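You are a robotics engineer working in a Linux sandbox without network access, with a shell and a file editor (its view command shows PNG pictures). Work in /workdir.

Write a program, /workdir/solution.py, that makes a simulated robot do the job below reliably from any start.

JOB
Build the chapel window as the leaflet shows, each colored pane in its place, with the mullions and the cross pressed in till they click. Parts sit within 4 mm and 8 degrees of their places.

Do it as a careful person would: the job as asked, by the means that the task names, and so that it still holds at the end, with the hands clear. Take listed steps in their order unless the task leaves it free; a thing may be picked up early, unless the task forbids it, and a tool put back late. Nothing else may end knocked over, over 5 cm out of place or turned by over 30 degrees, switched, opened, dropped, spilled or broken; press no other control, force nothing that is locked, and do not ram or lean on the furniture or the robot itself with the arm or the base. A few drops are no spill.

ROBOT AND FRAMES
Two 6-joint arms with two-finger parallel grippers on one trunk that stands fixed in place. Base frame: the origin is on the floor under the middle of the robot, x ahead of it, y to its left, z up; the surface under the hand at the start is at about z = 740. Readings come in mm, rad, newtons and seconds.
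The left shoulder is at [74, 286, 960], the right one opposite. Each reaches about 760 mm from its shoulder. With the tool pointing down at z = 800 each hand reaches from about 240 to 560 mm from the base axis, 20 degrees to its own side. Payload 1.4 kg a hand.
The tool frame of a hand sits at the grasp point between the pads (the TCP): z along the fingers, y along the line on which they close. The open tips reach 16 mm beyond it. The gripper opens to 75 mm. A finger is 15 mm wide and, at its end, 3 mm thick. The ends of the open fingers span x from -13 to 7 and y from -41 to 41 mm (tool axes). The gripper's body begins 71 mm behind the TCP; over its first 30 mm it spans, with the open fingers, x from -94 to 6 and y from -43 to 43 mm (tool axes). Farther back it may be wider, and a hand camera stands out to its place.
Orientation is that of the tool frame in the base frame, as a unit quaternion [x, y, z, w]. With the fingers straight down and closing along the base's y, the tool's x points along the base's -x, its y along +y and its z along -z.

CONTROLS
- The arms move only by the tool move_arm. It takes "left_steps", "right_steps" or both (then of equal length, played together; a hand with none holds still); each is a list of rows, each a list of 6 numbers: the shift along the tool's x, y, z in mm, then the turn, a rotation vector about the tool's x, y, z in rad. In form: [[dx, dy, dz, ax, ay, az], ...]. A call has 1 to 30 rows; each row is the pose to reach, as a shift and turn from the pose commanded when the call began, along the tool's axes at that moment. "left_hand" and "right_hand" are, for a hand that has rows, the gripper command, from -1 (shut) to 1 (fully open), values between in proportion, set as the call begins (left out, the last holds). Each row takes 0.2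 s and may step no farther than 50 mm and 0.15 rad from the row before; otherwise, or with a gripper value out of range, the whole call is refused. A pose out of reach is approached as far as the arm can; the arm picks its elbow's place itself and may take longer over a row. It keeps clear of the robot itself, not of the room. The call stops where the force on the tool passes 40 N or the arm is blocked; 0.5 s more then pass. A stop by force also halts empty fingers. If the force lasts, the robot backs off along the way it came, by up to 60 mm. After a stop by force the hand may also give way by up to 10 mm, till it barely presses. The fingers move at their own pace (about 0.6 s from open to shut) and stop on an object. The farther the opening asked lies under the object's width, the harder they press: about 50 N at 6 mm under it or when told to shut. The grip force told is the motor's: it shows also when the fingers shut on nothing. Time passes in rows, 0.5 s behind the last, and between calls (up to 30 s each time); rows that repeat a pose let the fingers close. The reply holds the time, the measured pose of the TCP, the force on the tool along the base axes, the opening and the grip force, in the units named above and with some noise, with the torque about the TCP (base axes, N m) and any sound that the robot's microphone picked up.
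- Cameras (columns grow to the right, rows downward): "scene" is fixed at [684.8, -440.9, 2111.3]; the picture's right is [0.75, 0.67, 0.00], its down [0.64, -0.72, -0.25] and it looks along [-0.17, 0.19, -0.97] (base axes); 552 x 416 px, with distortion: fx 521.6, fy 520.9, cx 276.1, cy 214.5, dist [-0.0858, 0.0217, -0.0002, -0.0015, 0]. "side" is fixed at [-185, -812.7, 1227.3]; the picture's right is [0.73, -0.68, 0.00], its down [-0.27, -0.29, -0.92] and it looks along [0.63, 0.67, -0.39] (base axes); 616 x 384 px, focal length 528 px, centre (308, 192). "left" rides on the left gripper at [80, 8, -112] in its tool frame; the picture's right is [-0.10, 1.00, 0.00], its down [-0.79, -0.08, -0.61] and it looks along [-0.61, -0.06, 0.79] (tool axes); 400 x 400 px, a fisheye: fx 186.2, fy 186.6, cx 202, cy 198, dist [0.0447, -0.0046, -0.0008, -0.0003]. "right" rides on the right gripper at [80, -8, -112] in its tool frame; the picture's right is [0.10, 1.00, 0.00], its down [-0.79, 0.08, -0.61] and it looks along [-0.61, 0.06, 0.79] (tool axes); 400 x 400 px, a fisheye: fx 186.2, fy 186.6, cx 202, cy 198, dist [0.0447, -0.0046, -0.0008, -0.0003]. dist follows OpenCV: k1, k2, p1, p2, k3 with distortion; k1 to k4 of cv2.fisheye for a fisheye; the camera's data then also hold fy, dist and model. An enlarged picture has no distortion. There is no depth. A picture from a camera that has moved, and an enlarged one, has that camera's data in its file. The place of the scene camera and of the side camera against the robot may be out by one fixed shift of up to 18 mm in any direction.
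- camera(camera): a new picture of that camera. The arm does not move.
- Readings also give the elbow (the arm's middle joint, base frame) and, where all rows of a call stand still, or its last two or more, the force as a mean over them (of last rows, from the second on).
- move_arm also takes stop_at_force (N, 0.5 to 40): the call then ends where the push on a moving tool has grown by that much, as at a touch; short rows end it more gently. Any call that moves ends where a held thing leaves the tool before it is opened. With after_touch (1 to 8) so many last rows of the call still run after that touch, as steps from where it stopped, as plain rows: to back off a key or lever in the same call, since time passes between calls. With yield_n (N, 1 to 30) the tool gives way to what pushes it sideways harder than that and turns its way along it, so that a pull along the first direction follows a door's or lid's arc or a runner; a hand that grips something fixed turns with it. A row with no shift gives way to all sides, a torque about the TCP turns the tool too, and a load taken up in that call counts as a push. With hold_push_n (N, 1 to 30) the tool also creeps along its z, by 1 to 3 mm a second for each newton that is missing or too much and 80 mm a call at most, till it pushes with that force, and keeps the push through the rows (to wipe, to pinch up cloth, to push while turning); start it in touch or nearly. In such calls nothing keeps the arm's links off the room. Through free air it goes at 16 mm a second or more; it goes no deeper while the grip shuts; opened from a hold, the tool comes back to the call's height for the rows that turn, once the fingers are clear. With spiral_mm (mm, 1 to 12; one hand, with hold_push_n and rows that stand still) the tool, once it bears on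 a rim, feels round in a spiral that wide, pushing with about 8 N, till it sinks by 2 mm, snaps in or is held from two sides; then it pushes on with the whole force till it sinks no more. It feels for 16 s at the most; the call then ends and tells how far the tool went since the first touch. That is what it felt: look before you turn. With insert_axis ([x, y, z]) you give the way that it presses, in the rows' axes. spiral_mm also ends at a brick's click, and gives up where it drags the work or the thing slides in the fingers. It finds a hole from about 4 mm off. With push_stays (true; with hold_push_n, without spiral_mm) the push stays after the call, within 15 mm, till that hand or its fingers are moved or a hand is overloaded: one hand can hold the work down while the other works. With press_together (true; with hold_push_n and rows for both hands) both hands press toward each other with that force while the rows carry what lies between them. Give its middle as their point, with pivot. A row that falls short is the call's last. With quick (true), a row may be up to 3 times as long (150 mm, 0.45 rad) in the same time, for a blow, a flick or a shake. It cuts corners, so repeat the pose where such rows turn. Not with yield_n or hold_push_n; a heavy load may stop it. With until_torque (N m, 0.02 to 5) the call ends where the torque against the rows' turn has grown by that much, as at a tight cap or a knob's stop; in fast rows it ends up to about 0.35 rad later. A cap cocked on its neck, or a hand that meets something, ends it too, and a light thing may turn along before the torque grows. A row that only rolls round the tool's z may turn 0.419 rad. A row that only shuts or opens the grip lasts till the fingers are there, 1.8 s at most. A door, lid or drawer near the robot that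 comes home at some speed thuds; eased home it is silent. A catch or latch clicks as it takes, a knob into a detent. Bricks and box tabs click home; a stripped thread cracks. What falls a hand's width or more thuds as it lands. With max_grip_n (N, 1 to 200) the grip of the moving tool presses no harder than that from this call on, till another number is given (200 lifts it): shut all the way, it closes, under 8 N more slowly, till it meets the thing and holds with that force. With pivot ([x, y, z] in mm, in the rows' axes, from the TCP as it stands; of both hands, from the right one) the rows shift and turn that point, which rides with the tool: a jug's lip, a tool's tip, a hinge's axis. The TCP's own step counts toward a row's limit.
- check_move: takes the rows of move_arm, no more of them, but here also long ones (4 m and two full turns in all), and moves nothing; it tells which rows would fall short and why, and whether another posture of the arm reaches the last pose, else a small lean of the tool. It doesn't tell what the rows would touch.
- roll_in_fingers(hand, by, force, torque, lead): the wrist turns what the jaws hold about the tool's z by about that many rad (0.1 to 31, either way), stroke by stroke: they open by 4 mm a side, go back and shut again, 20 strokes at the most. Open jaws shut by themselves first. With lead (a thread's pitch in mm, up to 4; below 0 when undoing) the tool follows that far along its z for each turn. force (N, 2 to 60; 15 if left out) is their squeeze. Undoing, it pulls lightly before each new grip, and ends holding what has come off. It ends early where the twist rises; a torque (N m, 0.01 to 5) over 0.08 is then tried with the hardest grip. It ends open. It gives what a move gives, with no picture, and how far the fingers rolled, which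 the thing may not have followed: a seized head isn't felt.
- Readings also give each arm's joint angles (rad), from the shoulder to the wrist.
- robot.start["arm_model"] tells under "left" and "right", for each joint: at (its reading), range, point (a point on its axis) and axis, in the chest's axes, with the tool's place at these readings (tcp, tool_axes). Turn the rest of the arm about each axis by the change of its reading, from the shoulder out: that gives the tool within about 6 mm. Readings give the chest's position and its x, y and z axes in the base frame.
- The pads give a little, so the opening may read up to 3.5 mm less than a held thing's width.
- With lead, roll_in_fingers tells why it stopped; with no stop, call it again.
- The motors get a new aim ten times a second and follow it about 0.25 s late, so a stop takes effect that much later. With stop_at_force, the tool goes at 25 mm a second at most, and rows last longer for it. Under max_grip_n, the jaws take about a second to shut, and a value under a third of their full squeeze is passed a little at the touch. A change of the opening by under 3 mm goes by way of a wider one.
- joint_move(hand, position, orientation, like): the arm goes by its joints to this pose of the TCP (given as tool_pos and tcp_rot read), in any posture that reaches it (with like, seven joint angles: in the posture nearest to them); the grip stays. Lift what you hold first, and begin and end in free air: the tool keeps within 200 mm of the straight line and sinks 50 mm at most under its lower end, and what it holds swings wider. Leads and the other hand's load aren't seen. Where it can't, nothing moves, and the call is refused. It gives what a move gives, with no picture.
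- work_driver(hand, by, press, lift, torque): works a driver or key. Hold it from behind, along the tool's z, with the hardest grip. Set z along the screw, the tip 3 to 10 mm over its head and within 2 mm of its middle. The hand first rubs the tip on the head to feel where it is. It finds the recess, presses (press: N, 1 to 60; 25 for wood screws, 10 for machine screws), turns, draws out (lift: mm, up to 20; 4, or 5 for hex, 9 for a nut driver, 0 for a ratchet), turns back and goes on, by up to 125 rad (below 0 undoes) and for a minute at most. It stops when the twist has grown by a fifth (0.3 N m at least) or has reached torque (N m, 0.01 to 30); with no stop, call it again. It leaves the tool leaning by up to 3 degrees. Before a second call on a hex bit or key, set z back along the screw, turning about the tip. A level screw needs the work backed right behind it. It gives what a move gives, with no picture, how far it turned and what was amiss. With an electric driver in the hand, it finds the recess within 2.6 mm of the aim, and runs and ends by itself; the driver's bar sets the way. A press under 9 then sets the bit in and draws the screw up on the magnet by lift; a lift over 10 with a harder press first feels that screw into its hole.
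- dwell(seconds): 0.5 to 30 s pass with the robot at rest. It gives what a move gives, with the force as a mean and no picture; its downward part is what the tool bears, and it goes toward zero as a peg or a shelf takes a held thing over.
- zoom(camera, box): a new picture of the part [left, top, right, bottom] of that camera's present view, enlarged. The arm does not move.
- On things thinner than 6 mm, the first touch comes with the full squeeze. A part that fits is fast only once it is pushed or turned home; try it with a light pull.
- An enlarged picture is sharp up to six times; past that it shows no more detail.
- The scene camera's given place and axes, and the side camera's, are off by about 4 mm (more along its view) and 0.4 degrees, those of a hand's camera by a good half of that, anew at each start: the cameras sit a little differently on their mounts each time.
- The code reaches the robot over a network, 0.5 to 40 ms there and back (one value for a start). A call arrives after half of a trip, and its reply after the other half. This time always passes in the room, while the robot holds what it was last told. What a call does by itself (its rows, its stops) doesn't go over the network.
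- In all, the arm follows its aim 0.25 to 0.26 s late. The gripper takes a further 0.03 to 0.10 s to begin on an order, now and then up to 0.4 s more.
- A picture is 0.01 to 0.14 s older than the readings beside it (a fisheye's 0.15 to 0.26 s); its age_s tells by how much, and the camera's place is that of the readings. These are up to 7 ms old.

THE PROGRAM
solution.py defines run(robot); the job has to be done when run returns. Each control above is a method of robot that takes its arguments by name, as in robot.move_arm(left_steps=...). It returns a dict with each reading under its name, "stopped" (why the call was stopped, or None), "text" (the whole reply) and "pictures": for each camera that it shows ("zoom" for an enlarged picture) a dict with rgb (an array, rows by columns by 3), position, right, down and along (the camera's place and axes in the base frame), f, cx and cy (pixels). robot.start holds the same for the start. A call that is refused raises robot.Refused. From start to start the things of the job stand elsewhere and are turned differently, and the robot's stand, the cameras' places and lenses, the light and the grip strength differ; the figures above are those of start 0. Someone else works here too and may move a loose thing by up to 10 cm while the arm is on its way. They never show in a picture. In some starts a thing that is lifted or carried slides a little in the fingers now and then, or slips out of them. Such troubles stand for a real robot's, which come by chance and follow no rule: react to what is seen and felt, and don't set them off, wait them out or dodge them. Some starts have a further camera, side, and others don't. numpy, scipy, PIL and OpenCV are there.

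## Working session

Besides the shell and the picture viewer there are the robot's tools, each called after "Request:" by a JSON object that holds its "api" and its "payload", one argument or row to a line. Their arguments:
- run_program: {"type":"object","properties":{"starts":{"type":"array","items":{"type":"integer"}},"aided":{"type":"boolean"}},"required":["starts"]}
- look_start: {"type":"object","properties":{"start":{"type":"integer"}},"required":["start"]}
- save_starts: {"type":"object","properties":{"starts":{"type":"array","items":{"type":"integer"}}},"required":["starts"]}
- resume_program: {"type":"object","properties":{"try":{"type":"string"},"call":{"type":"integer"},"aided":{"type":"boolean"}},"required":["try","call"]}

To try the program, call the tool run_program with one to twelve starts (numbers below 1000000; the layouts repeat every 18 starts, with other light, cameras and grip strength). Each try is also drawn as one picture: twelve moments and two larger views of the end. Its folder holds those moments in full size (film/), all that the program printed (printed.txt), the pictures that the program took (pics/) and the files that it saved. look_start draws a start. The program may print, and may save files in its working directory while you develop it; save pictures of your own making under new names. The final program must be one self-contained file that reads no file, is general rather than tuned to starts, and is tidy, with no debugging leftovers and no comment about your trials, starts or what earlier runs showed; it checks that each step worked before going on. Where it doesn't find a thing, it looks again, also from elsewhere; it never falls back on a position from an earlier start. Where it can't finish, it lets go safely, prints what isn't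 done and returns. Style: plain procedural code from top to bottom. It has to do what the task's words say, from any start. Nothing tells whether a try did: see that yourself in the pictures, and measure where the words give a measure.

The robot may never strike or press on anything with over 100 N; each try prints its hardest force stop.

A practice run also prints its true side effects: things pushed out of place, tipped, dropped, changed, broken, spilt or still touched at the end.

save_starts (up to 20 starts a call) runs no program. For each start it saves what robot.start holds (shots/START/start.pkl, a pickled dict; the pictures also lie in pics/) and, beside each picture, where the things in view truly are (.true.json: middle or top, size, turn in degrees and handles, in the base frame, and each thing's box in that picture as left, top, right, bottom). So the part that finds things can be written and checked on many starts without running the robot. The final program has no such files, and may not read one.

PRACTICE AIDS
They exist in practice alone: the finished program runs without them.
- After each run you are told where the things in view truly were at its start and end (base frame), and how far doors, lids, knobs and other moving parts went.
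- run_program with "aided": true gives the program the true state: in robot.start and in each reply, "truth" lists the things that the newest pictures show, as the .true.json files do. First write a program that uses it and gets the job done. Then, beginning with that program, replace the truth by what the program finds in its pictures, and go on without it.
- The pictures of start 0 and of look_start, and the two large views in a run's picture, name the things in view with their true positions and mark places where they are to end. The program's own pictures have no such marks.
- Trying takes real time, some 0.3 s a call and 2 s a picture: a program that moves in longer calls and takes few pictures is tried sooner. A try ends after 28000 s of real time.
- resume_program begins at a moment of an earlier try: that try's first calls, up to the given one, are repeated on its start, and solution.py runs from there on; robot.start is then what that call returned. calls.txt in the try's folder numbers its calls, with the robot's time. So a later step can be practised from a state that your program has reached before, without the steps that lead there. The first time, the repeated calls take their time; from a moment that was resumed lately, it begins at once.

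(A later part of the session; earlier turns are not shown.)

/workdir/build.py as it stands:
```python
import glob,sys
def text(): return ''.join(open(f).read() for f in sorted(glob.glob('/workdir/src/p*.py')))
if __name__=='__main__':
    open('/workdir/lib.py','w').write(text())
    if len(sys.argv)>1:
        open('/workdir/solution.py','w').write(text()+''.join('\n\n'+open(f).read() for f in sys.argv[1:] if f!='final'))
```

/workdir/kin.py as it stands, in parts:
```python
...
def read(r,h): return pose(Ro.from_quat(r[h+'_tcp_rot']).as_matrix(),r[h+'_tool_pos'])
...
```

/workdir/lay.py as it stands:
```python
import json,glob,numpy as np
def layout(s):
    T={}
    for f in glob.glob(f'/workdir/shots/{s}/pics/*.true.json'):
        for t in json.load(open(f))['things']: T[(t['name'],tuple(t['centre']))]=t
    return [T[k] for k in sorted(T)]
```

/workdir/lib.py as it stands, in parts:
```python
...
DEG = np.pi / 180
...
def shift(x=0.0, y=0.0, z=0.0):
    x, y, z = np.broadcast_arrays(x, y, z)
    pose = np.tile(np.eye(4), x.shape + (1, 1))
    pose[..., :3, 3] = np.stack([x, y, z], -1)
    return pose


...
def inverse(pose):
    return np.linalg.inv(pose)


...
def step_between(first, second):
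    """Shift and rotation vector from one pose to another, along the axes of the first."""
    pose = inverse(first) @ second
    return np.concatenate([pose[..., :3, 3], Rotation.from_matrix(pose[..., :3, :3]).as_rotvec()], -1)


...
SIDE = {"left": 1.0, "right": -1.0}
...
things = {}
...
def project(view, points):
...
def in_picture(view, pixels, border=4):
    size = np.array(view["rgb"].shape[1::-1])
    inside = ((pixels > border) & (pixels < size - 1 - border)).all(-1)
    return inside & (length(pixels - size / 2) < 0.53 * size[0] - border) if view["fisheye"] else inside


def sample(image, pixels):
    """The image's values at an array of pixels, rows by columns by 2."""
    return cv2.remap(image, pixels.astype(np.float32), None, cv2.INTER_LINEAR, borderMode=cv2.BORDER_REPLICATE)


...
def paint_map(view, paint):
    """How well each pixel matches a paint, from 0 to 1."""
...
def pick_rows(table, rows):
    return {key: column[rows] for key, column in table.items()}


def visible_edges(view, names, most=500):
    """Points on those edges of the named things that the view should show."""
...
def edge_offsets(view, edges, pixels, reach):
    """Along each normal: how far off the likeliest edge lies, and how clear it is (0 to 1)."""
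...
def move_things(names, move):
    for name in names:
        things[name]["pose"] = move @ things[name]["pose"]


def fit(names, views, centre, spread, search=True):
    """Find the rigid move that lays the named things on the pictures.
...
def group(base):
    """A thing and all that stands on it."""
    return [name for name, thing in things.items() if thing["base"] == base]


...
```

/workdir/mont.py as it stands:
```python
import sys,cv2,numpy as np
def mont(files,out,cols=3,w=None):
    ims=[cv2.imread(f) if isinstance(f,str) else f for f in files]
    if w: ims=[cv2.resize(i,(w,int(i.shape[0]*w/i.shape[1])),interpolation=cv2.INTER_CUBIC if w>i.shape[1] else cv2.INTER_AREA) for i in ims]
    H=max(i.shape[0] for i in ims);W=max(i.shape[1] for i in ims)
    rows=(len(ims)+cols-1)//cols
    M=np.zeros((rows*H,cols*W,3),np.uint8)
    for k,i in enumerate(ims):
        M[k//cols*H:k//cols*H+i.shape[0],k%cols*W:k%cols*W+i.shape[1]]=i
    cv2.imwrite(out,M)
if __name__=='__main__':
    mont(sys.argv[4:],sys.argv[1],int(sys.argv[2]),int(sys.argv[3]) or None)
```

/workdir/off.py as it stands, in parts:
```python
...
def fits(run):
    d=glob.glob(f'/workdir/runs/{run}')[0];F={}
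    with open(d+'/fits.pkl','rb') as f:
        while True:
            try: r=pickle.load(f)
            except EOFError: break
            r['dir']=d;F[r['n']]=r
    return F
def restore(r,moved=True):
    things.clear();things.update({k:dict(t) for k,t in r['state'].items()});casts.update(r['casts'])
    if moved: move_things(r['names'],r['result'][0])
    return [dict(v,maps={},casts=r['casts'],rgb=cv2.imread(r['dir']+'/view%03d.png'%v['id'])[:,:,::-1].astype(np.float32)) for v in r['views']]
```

View /workdir/v/a.png

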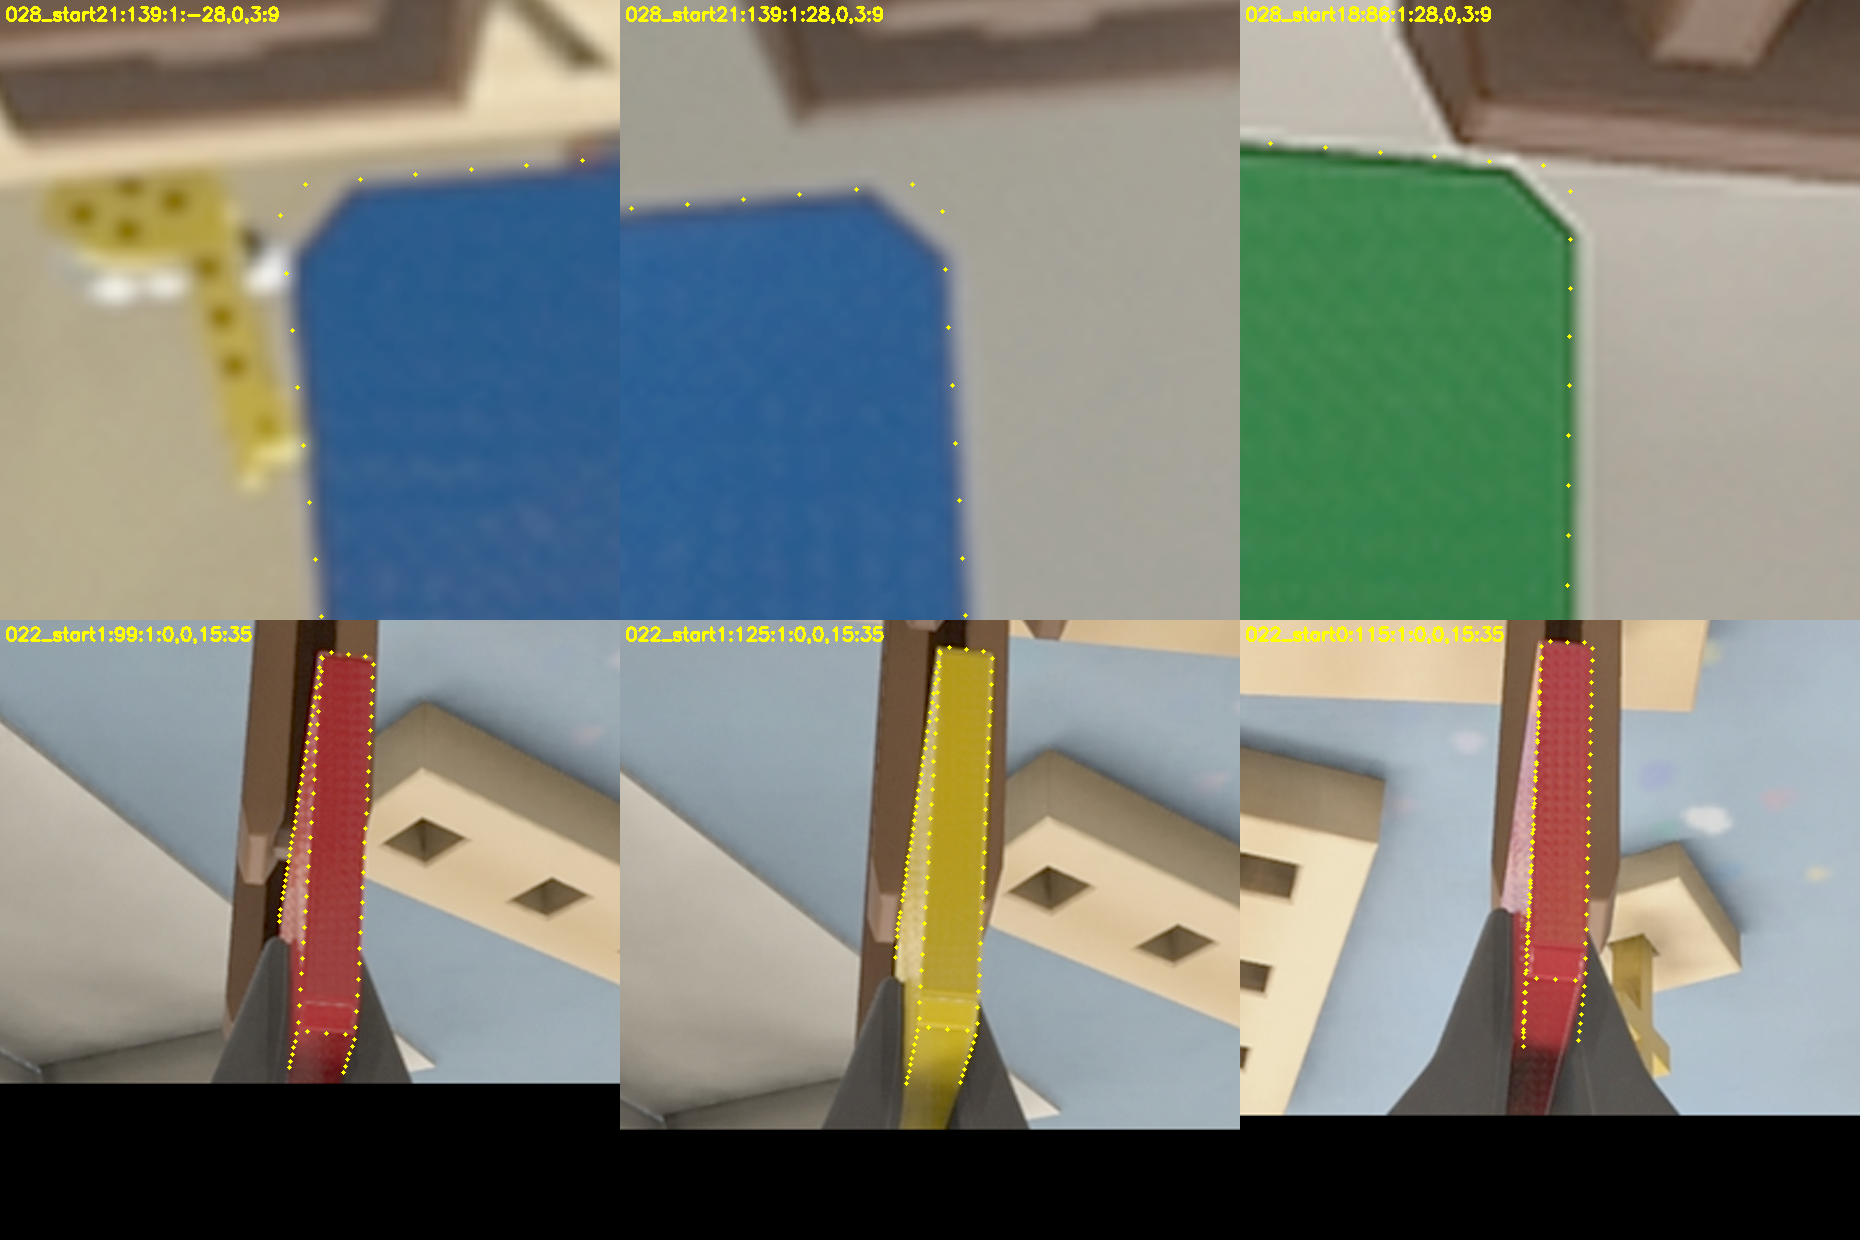

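```bash
cd /workdir && cat > t27.py <<'EOF'
exec(open('off.py').read())
def held_pane_fits(run):
    """for each carried pane: nominal grip and the fits with zoom"""
    F=fits(run);out=[];cur=None
    for n in sorted(F):
        r=F[n];name=r['names'][0]
        if not name.startswith('pane ') or name=='pane rack' or len(r['names'])>1: continue
        t=r['state'][name]
        if t['base'] not in SIDE: cur=None;continue
        tool=r['state'][t['base']+' palm']['pose']
        if cur is None: cur=dict(run=run,name=name,shape=t['shape'],hand=t['base'],grip=inverse(tool)@t['pose'],recs=[]);out.append(cur)
        if len(r['views'])==2 and (not cur['recs'] or cur['recs'][-1]['views'][1]['id']!=r['views'][1]['id']): cur['recs'].append(r)
    return out
if __name__=='__main__':
  for run in sys.argv[1:]:
    for c in held_pane_fits(run):
        if abs(c['grip'][1,0])<0.7: continue
        s=''
        for r in c['recs']:
            V=restore(r);tool=things[c['hand']+' palm']['pose'];P=tool@c['grip'];things[c['name']]['pose']=P
            fr=tool@shift(z=5);mv,f,left=fit([c['name']],V,fr[:3,3],np.kron(np.eye(2),fr[:3,:3])*(3,1,3,.02,.06,.02))
            d=step_between(P,mv@P);sg=np.sign((P[:3,1]@(P[:3,3]-V[0]['pose'][:3,3])))
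            s+=' | %.2f far%5.1f z%5.1f pitch%5.1f roll%5.1f yaw%5.1f'%(f,d[1]*sg,d[2],d[3]/DEG*sg,d[4]/DEG,d[5]/DEG)
        print(run[4:],c['shape'][:3],'%2.0f'%(np.arccos(-c['grip'][2,2])/DEG),s,flush=True)
EOF
python3 t27.py 022_start0 022_start11 028_start18 028_start21 028_start28 | cut -c1-130
```

```text
start0 gre 40  | 0.97 far  0.2 z  1.1 pitch  8.6 roll  0.1 yaw  0.2 | 0.88 far -1.0 z  1.6 pitch  3.1 roll  0.0 yaw  0.3
start0 gre 24  | 0.97 far -1.3 z  2.0 pitch  1.6 roll  0.6 yaw -0.7 | 0.96 far -1.3 z  2.1 pitch  1.6 roll  0.5 yaw -0.6
start0 blu 40  | 0.95 far -2.6 z  2.8 pitch  6.0 roll  0.1 yaw  0.6 | 0.95 far -2.6 z  2.8 pitch  5.8 roll  0.2 yaw  0.4
start0 yel 24  | 0.96 far -0.8 z  3.1 pitch  2.4 roll  0.1 yaw -0.1 | 0.96 far -0.8 z  3.0 pitch  1.9 roll  0.4 yaw -0.5
start0 blu 24  | 0.96 far -1.5 z  3.3 pitch  2.1 roll -0.4 yaw -0.2 | 0.96 far -1.5 z  3.4 pitch  1.8 roll -0.1 yaw -0.4
start0 pur 40  | 0.94 far -1.5 z  2.8 pitch  6.3 roll -0.6 yaw  1.3 | 0.93 far -1.7 z  3.0 pitch  5.9 roll -0.1 yaw  0.4
start0 whi 24  | 0.95 far  0.2 z  1.3 pitch -1.1 roll -0.3 yaw -0.3 | 0.94 far -2.0 z  3.5 pitch  1.4 roll -0.6 yaw -0.1
start11 gre 24  | 0.97 far -0.3 z  1.4 pitch  1.7 roll  0.2 yaw -0.2 | 0.97 far -0.3 z  1.3 pitch  1.3 roll  0.3 yaw -0.2
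start11 red 24  | 0.96 far -0.7 z  2.2 pitch  2.0 roll -0.2 yaw -0.1 | 0.96 far -0.7 z  2.1 pitch  1.7 roll -0.1 yaw -0.1
start11 gre 32  | 0.93 far -2.5 z  1.1 pitch  2.4 roll  0.3 yaw -0.6 | 0.95 far -2.6 z  1.2 pitch  2.4 roll  0.2 yaw -0.8
start11 blu 24  | 0.97 far -0.6 z  1.4 pitch  1.3 roll -0.0 yaw -0.1 | 0.96 far -0.6 z  1.4 pitch  1.2 roll  0.1 yaw -0.2
start11 yel 24  | 0.95 far -1.6 z  1.3 pitch  2.0 roll -0.5 yaw -0.2 | 0.96 far -1.7 z  1.3 pitch  1.6 roll  0.2 yaw -0.8
start11 blu 32  | 0.95 far -4.9 z  2.0 pitch  2.2 roll  0.5 yaw -0.7 | 0.95 far -4.8 z  2.0 pitch  2.4 roll  0.5 yaw -0.9
start11 pur 24  | 0.97 far -0.9 z  2.4 pitch  1.8 roll  0.1 yaw  0.1 | 0.92 far -0.8 z  2.5 pitch  1.9 roll  0.2 yaw -0.1
start11 whi 24  | 0.96 far -0.1 z  1.9 pitch  1.4 roll -0.1 yaw -0.0 | 0.93 far -2.0 z  3.6 pitch  2.8 roll -0.6 yaw  0.3
start11 pur 32  | 0.94 far -0.4 z  1.0 pitch  2.5 roll  0.1 yaw -0.2 | 0.96 far -0.5 z  1.0 pitch  2.0 roll  0.3 yaw -0.7
start18 gre 40  | 0.96 far  2.7 z  4.1 pitch  9.0 roll -0.2 yaw  1.0 | 0.97 far  2.7 z  4.1 pitch  9.0 roll  0.1 yaw  0.7
start18 gre 32  | 0.97 far -2.1 z  1.7 pitch  1.9 roll -0.0 yaw -0.3 | 0.96 far -2.0 z  1.7 pitch  1.9 roll -0.2 yaw -0.1
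start21 gre 24  | 0.97 far -0.7 z  1.6 pitch  0.7 roll -0.0 yaw  0.1 | 0.94 far -0.7 z  1.6 pitch  0.8 roll -0.1 yaw  0.2
start21 gre 24  | 0.97 far  1.0 z  1.4 pitch  2.8 roll  0.2 yaw  0.3 | 0.97 far  1.1 z  1.4 pitch  2.0 roll  0.2 yaw  0.4
start21 red 48  | 0.93 far  0.3 z -0.7 pitch  4.8 roll  0.2 yaw -1.1 | 0.88 far  1.3 z -0.6 pitch  7.8 roll -0.0 yaw  1.6
start21 gre 56  | 0.96 far -1.5 z  0.3 pitch -8.3 roll  0.0 yaw  1.0 | 0.91 far -1.5 z  0.3 pitch -8.2 roll  0.1 yaw  0.8
start21 blu 56  | 0.93 far -5.3 z  1.1 pitch -7.8 roll  0.1 yaw -0.6 | 0.96 far -4.3 z  1.3 pitch -0.9 roll  0.1 yaw -0.7
start21 blu 24  | 0.96 far -0.4 z  2.5 pitch  1.3 roll  0.1 yaw -0.2 | 0.96 far -0.5 z  2.6 pitch  1.7 roll -0.1 yaw  0.0
start21 blu 24  | 0.96 far  0.8 z  0.6 pitch  2.5 roll -0.1 yaw -0.7 | 0.96 far  0.8 z  0.6 pitch  2.0 roll  0.0 yaw -0.5
start28 gre 48  | 0.90 far  0.6 z  0.9 pitch  3.7 roll -0.2 yaw  0.3 | 0.92 far -0.0 z  1.0 pitch  2.1 roll -0.0 yaw -0.1
start28 red 56  | 0.97 far -1.4 z -0.2 pitch -2.0 roll  0.1 yaw -0.6 | 0.97 far -1.2 z -0.2 pitch -1.2 roll  0.1 yaw -0.4
```

```bash
cd /workdir && cat > t28.py <<'EOF'
exec(open('t27.py').read().split("if __name__")[0])
for run in sys.argv[1:]:
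    rows={g:[] for g in (0.5,1,1.6,2.2)}
    for c in held_pane_fits(run):
        if abs(c['grip'][1,0])<0.7: continue
        for r in c['recs'][-1:]:
            V=restore(r);name=c['name']
            for names in ([name],[n for n in group('plinth') if 'mull' in n]):
                P=things[names[0]]['pose'];cen=things[name]['pose'][:3,3]
                mv,f,_=fit(names,V[1:],cen,np.diag([2,2,2,.01,.01,.01]));move_things(names,mv)
                e=visible_edges(V[0],names);e=pick_rows(e,~e['crease']&in_picture(V[1],project(V[1],e['at'])));u=project(V[0],e['at'])
                paint_map(V[0],'table')
                for g in rows:
                    v=dict(V[0],rgb=(255*(V[0]['rgb']/255)**g).astype(np.float32))
                    o,cl=edge_offsets(v,e,u,2)
                    lum=lambda k:np.log(sample(V[0]['rgb'],(u+k*e['normal'])[None])[0].mean(-1)+5)
                    rows[g].append(np.c_[o,cl,lum(2.5)-lum(-2.5),e['normal'],np.full(len(o),len(names)==1)])
    for g in rows:
        A=np.vstack(rows[g]);A=A[(A[:,1]>.4)&(abs(A[:,0])<1.5)]
        M=np.c_[np.ones(len(A)),np.clip(A[:,2],-1.5,1.5),A[:,3:5]];co=np.linalg.lstsq(M,A[:,0],rcond=None)[0]
        print(run,g,len(A),'const,contrast,du,dv',co,'rms %.2f'%np.std(A[:,0]-M@co),'pane %.2f mull %.2f'%(A[A[:,5]>0,0].mean(),A[A[:,5]==0,0].mean()))
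EOF
python3 t28.py 022_start0 022_start11 028_start21 028_start24
```

```text
022_start0 0.5 617 const,contrast,du,dv [-0.207 -0.093  0.025 -0.126] rms 0.41 pane -0.22 mull -0.30
022_start0 1 628 const,contrast,du,dv [-0.114  0.001 -0.015 -0.142] rms 0.37 pane -0.05 mull -0.11
022_start0 1.6 624 const,contrast,du,dv [-0.081  0.117 -0.017 -0.146] rms 0.37 pane 0.04 mull 0.05
022_start0 2.2 613 const,contrast,du,dv [-0.081  0.216 -0.026 -0.16 ] rms 0.37 pane 0.10 mull 0.15
022_start11 0.5 765 const,contrast,du,dv [-0.122 -0.343  0.09   0.063] rms 0.48 pane -0.37 mull -0.42
022_start11 1 785 const,contrast,du,dv [-0.037 -0.173  0.084 -0.012] rms 0.42 pane -0.13 mull -0.18
022_start11 1.6 759 const,contrast,du,dv [ 0.008  0.019  0.067 -0.04 ] rms 0.42 pane 0.03 mull 0.05
022_start11 2.2 733 const,contrast,du,dv [-0.011  0.199  0.068 -0.066] rms 0.43 pane 0.11 mull 0.20Traceback (most recent call last):
  File "/workdir/t28.py", line 15, in <module>
    o,cl=edge_offsets(v,e,u,2)
         ~~~~~~~~~~~~^^^^^^^^^
  File "<string>", line 476, in edge_offsets
  File "<string>", line 476, in <genexpr>
  File "<string>", line 315, in sample
cv2.error: OpenCV(4.12.0) /io/opencv/modules/imgproc/src/imgwarp.cpp:1703: error: (-215:Assertion failed) !_map1.empty() in function 'remap'
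```

```bash
cd /workdir && ls && wc -l src/* hooks.py build.py
```

```text
__pycache__
a.txt
a1.py
b.txt
build.py
c0.py
dev.py
e1.py
e10.py
e2.py
e3.py
e5.py
e6.py
e7.py
e8.py
e9.py
ed.py
hooks.py
k0.py
kin.py
lay.py
lg.sh
lib.py
m1.py
mont.py
off.py
pics
plot.py
reach.py
rect.py
runs
seg.py
shots
solution.py
src
src_old6
st.py
stands.pkl
start0
summ.py
t1.py
t10.py
t11.py
t12.py
t13.py
t14.py
t15.py
t16.py
t17.py
t18.py
t19.py
t2.py
t20.py
t21.py
t22.py
t23.py
t24.py
t25.py
t26.py
t27.py
t28.py
t3.py
t4.py
t5.py
t6.py
t7.py
t8.py
t9.py
v
vc.py
vf.py
vz.py
  136 src/p1_arm.py
  129 src/p2_shapes.py
  321 src/p3_vision.py
  170 src/p4_move.py
  219 src/p5_plan.py
  238 src/p6_look.py
  306 src/p7_job.py
   98 hooks.py
    6 build.py
 1623 total
```

```bash
cd /workdir && cat src/p1_arm.py src/p2_shapes.py
```

```text
"""Build the chapel window: tea lights, mullions, three rows of panes, gable, cross.

Every part is found in the pictures by fitting a model of its edges. The camera on the hand then
guides the hand to the part and the part to its place. Lengths are in mm, angles in rad, and
poses are 4 x 4 matrices in the base frame.
"""
import itertools
from types import SimpleNamespace

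import cv2
import numpy as np
from scipy.optimize import linear_sum_assignment
from scipy.spatial import ConvexHull
from scipy.spatial.transform import Rotation

X, Y, Z = 0, 1, 2
DEG = np.pi / 180
TABLE = 740.0


# ---------------------------------------------------------------- poses

def shift(x=0.0, y=0.0, z=0.0):
    x, y, z = np.broadcast_arrays(x, y, z)
    pose = np.tile(np.eye(4), x.shape + (1, 1))
    pose[..., :3, 3] = np.stack([x, y, z], -1)
    return pose


def turn(axis, angle):
    i, j = (axis + 1) % 3, (axis + 2) % 3
    pose = np.tile(np.eye(4), np.shape(angle) + (1, 1))
    pose[..., i, i] = pose[..., j, j] = np.cos(angle)
    pose[..., j, i] = np.sin(angle)
    pose[..., i, j] = -np.sin(angle)
    return pose


def inverse(pose):
    return np.linalg.inv(pose)


def apply(pose, points):
    return np.asarray(points, float) @ pose[..., :3, :3].swapaxes(-1, -2) + pose[..., None, :3, 3]


def from_step(step):
    """The pose for a shift and a rotation vector."""
    pose = shift(*step[:3])
    pose[:3, :3] = Rotation.from_rotvec(step[3:]).as_matrix()
    return pose


def step_between(first, second):
    """Shift and rotation vector from one pose to another, along the axes of the first."""
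    pose = inverse(first) @ second
    return np.concatenate([pose[..., :3, 3], Rotation.from_matrix(pose[..., :3, :3]).as_rotvec()], -1)


def length(vectors):
    return np.linalg.norm(vectors, axis=-1)


def unit(vectors):
    return vectors / (length(vectors)[..., None] + 1e-12)


def heading(pose):
    return np.arctan2(pose[1, 0], pose[0, 0])


def on_table(x, y, yaw):
    return shift(x, y, TABLE) @ turn(Z, yaw)


# ---------------------------------------------------------------- the arms' geometry

SIDE = {"left": 1.0, "right": -1.0}
OTHER = {"left": "right", "right": "left"}
LOWEST = np.array([-2.583, -1.536, 0.035, -1.536, 0.035, -2.059])
HIGHEST = np.array([3.019, 2.059, 3.054, 1.536, 3.107, 2.059])
DOWN = turn(Y, np.pi)
WRIST = np.array([-44.0, 0.0, -166.3])


def links(hand, joints):
    """The frames of the six joints and of the tool."""
    s, q = SIDE[hand], np.moveaxis(joints, -1, 0)
    steps = [shift(60, 300 * s, 960) @ turn(Z, -s * q[0]),
             shift(x=20) @ turn(Y, q[1]),
             shift(z=264) @ turn(Y, q[2] - np.pi / 2),
             shift(245, 0, 60) @ turn(Y, q[3] - np.pi / 2),
             shift(z=-74) @ turn(X, s * (q[4] - np.pi / 2)),
             turn(Z, s * q[5]),
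             DOWN @ shift(*-WRIST)]
    return list(itertools.accumulate(steps, np.matmul))


def tool_at(hand, joints):
    return links(hand, joints)[-1]


def jacobian(hand, joints, point):
    """How a point that rides on the tool shifts and turns with each joint."""
    s, frames = SIDE[hand], links(hand, joints)
    axes = np.array([f[:3, k] for f, k in zip(frames, (Z, Y, Y, Y, X, Z))])
    axes *= np.array([-s, 1, 1, 1, s, s])[:, None]
    origins = np.array([f[:3, 3] for f in frames[:6]])
    return np.vstack([np.cross(axes, point - origins).T, axes.T])


def joints_for(hand, pose):
    """The joint angles for a tool pose, NaN where it is out of reach."""
    s = SIDE[hand]
    wrist = apply(pose, [WRIST])[..., 0, :] - [60, 300 * s, 960]
    swing = np.arctan2(wrist[..., 1], wrist[..., 0])
    local = turn(Z, -swing) @ pose
    pitch = np.arctan2(-local[..., 2, 2], local[..., 0, 2])
    out = length(wrist[..., :2]) - 20 - 74 * np.cos(pitch)
    up = wrist[..., 2] + 74 * np.sin(pitch)
    forearm = np.hypot(245, 60)
    cosine = (out ** 2 + up ** 2 - 264 ** 2 - forearm ** 2) / (2 * 264 * forearm)
    bend = np.arccos(np.where(abs(cosine) <= 1, cosine, np.nan))
    shoulder = np.arctan2(out, up) - np.arctan2(forearm * np.sin(bend), 264 + forearm * cosine)
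    elbow = bend + np.arctan2(60, 245)
    rest = turn(Y, np.pi / 2 - pitch) @ local @ DOWN
    return np.stack([-s * swing, shoulder, elbow, pitch - shoulder - elbow + np.pi / 2,
                     np.pi / 2 + s * np.arctan2(-rest[..., 1, 2], rest[..., 2, 2]),
                     s * np.arctan2(-rest[..., 0, 1], rest[..., 0, 0])], -1)


def leeway(joints):
    """The least angle left to a joint's end, a stretched elbow or a folded wrist."""
    room = np.minimum(joints - LOWEST, HIGHEST - joints).min(-1)
    room = np.minimum(room, 0.5 * (joints[..., 2] - 0.5))
    return np.nan_to_num(np.minimum(room, 1.25 - abs(joints[..., 4] - np.pi / 2)), nan=-1.0)


# ---------------------------------------------------------------- shapes

OUTLINE, RIM, LIP = 0, 1, 2


def solid(points, paint, faint=False):
    """A convex solid with its planes and edges. A faint one hides things but is not looked for."""
    points = np.array(points, float)
    planes = ConvexHull(points).equations
    planes = planes[~np.triu(length(planes[:, None] - planes) < 1e-3, 1).any(0)]
    lies_on = abs(points @ planes[:, :3].T + planes[:, 3]) < 0.01
    edges = []
    for a, b in itertools.combinations(range(len(planes)), 2):
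        ends = points[lies_on[:, a] & lies_on[:, b]]
        if len(ends) > 1 and not faint:
            order = np.argsort(ends @ np.cross(planes[a, :3], planes[b, :3]))
            edges.append((ends[order[0]], ends[order[-1]], planes[a, :3], planes[b, :3], OUTLINE, paint))
    return {"points": points, "planes": planes, "edges": edges, "paint": paint}


def rectangle(wide, deep, z, x=0.0, y=0.0):
    return np.array([[x + a * wide / 2, y + b * deep / 2, z] for a, b in ((1, 1), (-1, 1), (-1, -1), (1, -1))])


def circle(radius, z, x=0.0, y=0.0, corners=24):
    angles = np.arange(corners) * 2 * np.pi / corners
    return np.stack([x + radius * np.cos(angles), y + radius * np.sin(angles), 0 * angles + z], -1)


def block(wide, deep, bottom, top, paint, x=0.0, y=0.0, faint=False):
    return solid([*rectangle(wide, deep, bottom, x, y), *rectangle(wide, deep, top, x, y)], paint, faint)


def slab(wide, deep, height, paint, chamfer=1.0):
    """A block with its upper and lower edges broken."""
    rings = [(chamfer, 0), (0, chamfer), (0, height - chamfer), (chamfer, height)]
    return solid([p for inset, z in rings for p in rectangle(wide - 2 * inset, deep - 2 * inset, z)], paint)


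def hole(outer, inner, paint):
    """The edges of a hole: its lip on the surface, and its rim below the chamfer."""
    up, edges = np.array([0, 0, 1.0]), []
    for a, b, c, d in zip(outer, np.roll(outer, -1, 0), inner, np.roll(inner, -1, 0)):
        chamfer, wall = unit(np.cross(b - a, c - a)), unit(np.cross(up, b - a))
        edges += [(a, b, up, chamfer, LIP, paint), (c, d, chamfer, wall, RIM, paint)]
    return edges


def shape(solids, holes=(), spacing=1.5):
    """Solids and holes, with points spread along all of their edges."""
    rows = []
    for a, b, first, second, kind, paint in [e for s in solids for e in s["edges"]] + sum(holes, []):
        count = max(1, int(length(b - a) / spacing))
        for part in (np.arange(count) + 0.5) / count:
            rows.append((a + (b - a) * part, unit(b - a), first, second, kind, paint,
                         min(part, 1 - part) * length(b - a) if length(b - a) > 6 else 3.0))
    keys = ("at", "along", "first", "second", "kind", "paint", "from_end")
    return {"solids": solids, "points": np.vstack([s["points"] for s in solids]),
            "edges": {key: np.array([row[k] for row in rows]) for k, key in enumerate(keys)}}


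PLINTH_TOP = 24.0
SOCKETS = [(x, -28.0) for x in (-96, -32, 32, 96)]
RECESSES = [(-50.0, 30.0), (50.0, 30.0)]
RACK_SOCKETS = [(x, 0.0) for x in (-84, -28, 28, 84)]
PANE_SLOTS = [(x, y) for y in (-70, 0, 70) for x in (-75, 0, 75)]
PANE_ROWS = [("green", "red", "green"), ("blue", "yellow", "blue"), ("purple", "white", "purple")]
PANE_PAINTS = ("green", "red", "blue", "yellow", "purple", "white")
RACK_FLOOR = 6.0
MULLION_LENGTH = 149.0
PANE_HEIGHT = 40.0
GABLE_TOP = 70.0


def socket(wide, deep, z, x, y, paint, chamfer=1.1):
    return hole(rectangle(wide + 2 * chamfer, deep + 2 * chamfer, z, x, y),
                rectangle(wide, deep, z - chamfer, x, y), paint)


def mullion_shape():
    solids = []
    for side in (1, -1):
        rings = [(13.0, 3.1, 7.5, 0.0), (16.0, 3.1, 9.0, 1.5), (16.0, 3.1, 9.0, 143.0), (13.0, 4.9, 7.5, 149.0)]
        solids.append(solid([p for wide, inner, outer, z in rings
                             for p in rectangle(wide, outer - inner, z, y=side * (inner + outer) / 2)], "brown"))
    return shape(solids + [block(6, 12, 1, 145, "brown", faint=True)])


def gable_shape():
    arch = [(110, 0), (110, 18), (90, 31), (62, 43), (33, 51.5), (0, 58.5)]
    body = solid([(a * x, b * 15, z) for x, z in arch for a in (1, -1) for b in (1, -1) if x or a > 0], "brown")
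    return shape([body, block(28, 28, 50, GABLE_TOP, "brown")], [socket(10.7, 10.7, GABLE_TOP, 0, 0, "brown", 1.4)])


def finger_shape(side):
    """A finger whose pad lies in the plane y = 0."""
    rings = [[(x, side * y, z) for x in (6, inner) for y in (0, thick)]
             for z, inner, thick in ((15.6, -7.4, 1.9), (-12, -27, 6.6), (-50, -53, 22.3), (-71, -70, 24))]
    return shape([solid(rings[k] + rings[k + 1], "black", faint=k == 2) for k in range(3)])


SHAPES = {
    "plinth": shape([slab(250, 125, PLINTH_TOP, "wood")],
                    [socket(16.7, 18.7, PLINTH_TOP, x, y, "wood") for x, y in SOCKETS]
                    + [hole(circle(21.5, PLINTH_TOP, x, y), circle(20.45, PLINTH_TOP - 1.2, x, y), "wood")
                       for x, y in RECESSES]),
    "mullion rack": shape([slab(220, 60, 26, "wood")], [socket(19.2, 21.2, 26, x, y, "wood") for x, y in RACK_SOCKETS]),
    "pane rack": shape([slab(235, 190, 22, "wood")]),
    "holder": shape([slab(56, 56, 16, "wood")]),
    "light": shape([solid([*circle(18.5, 0), *circle(19, 0.5), *circle(19, 16), *circle(18, 17)], "white"),
                    block(8, 8, 17, 36, "flame", faint=True)]),
    "mullion": mullion_shape(),
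    "gable": gable_shape(),
    "cross": shape([block(10, 10, 0, 66, "gold"), block(38, 9.9, 41, 51, "gold")], spacing=1.0),
    "stand": shape([block(421, 192, 0, 3, "white"),
                    solid([*rectangle(421, 3, 0, y=-94.5), *rectangle(421, 3, 270, y=54)], "white"),
                    solid([*rectangle(260, 180, 0), *rectangle(260, 2, 225, y=32)], "white", faint=True)], spacing=5),
    "shelf": shape([block(245, 860, 780, 850, "black", x=45, faint=True),
                    block(70, 70, 850, 1700, "black", x=-45, faint=True),
                    block(140, 140, 0, 780, "black", faint=True),
                    *(block(110, 110, 850, 1000, "black", x=60, y=y, faint=True) for y in (-300, 300))]),
    "finger+": finger_shape(1),
    "finger-": finger_shape(-1),
    "palm": shape([block(100, 110, -170, -68, "black", x=-44, faint=True)]),
    **{paint + " pane": shape([block(56, 5, 0, PANE_HEIGHT, paint)]) for paint in (*PANE_PAINTS, "tinted")},
}
WEIGHTS = {"gable": 1.5, "mullion": 0.2, "light": 0.15}
```

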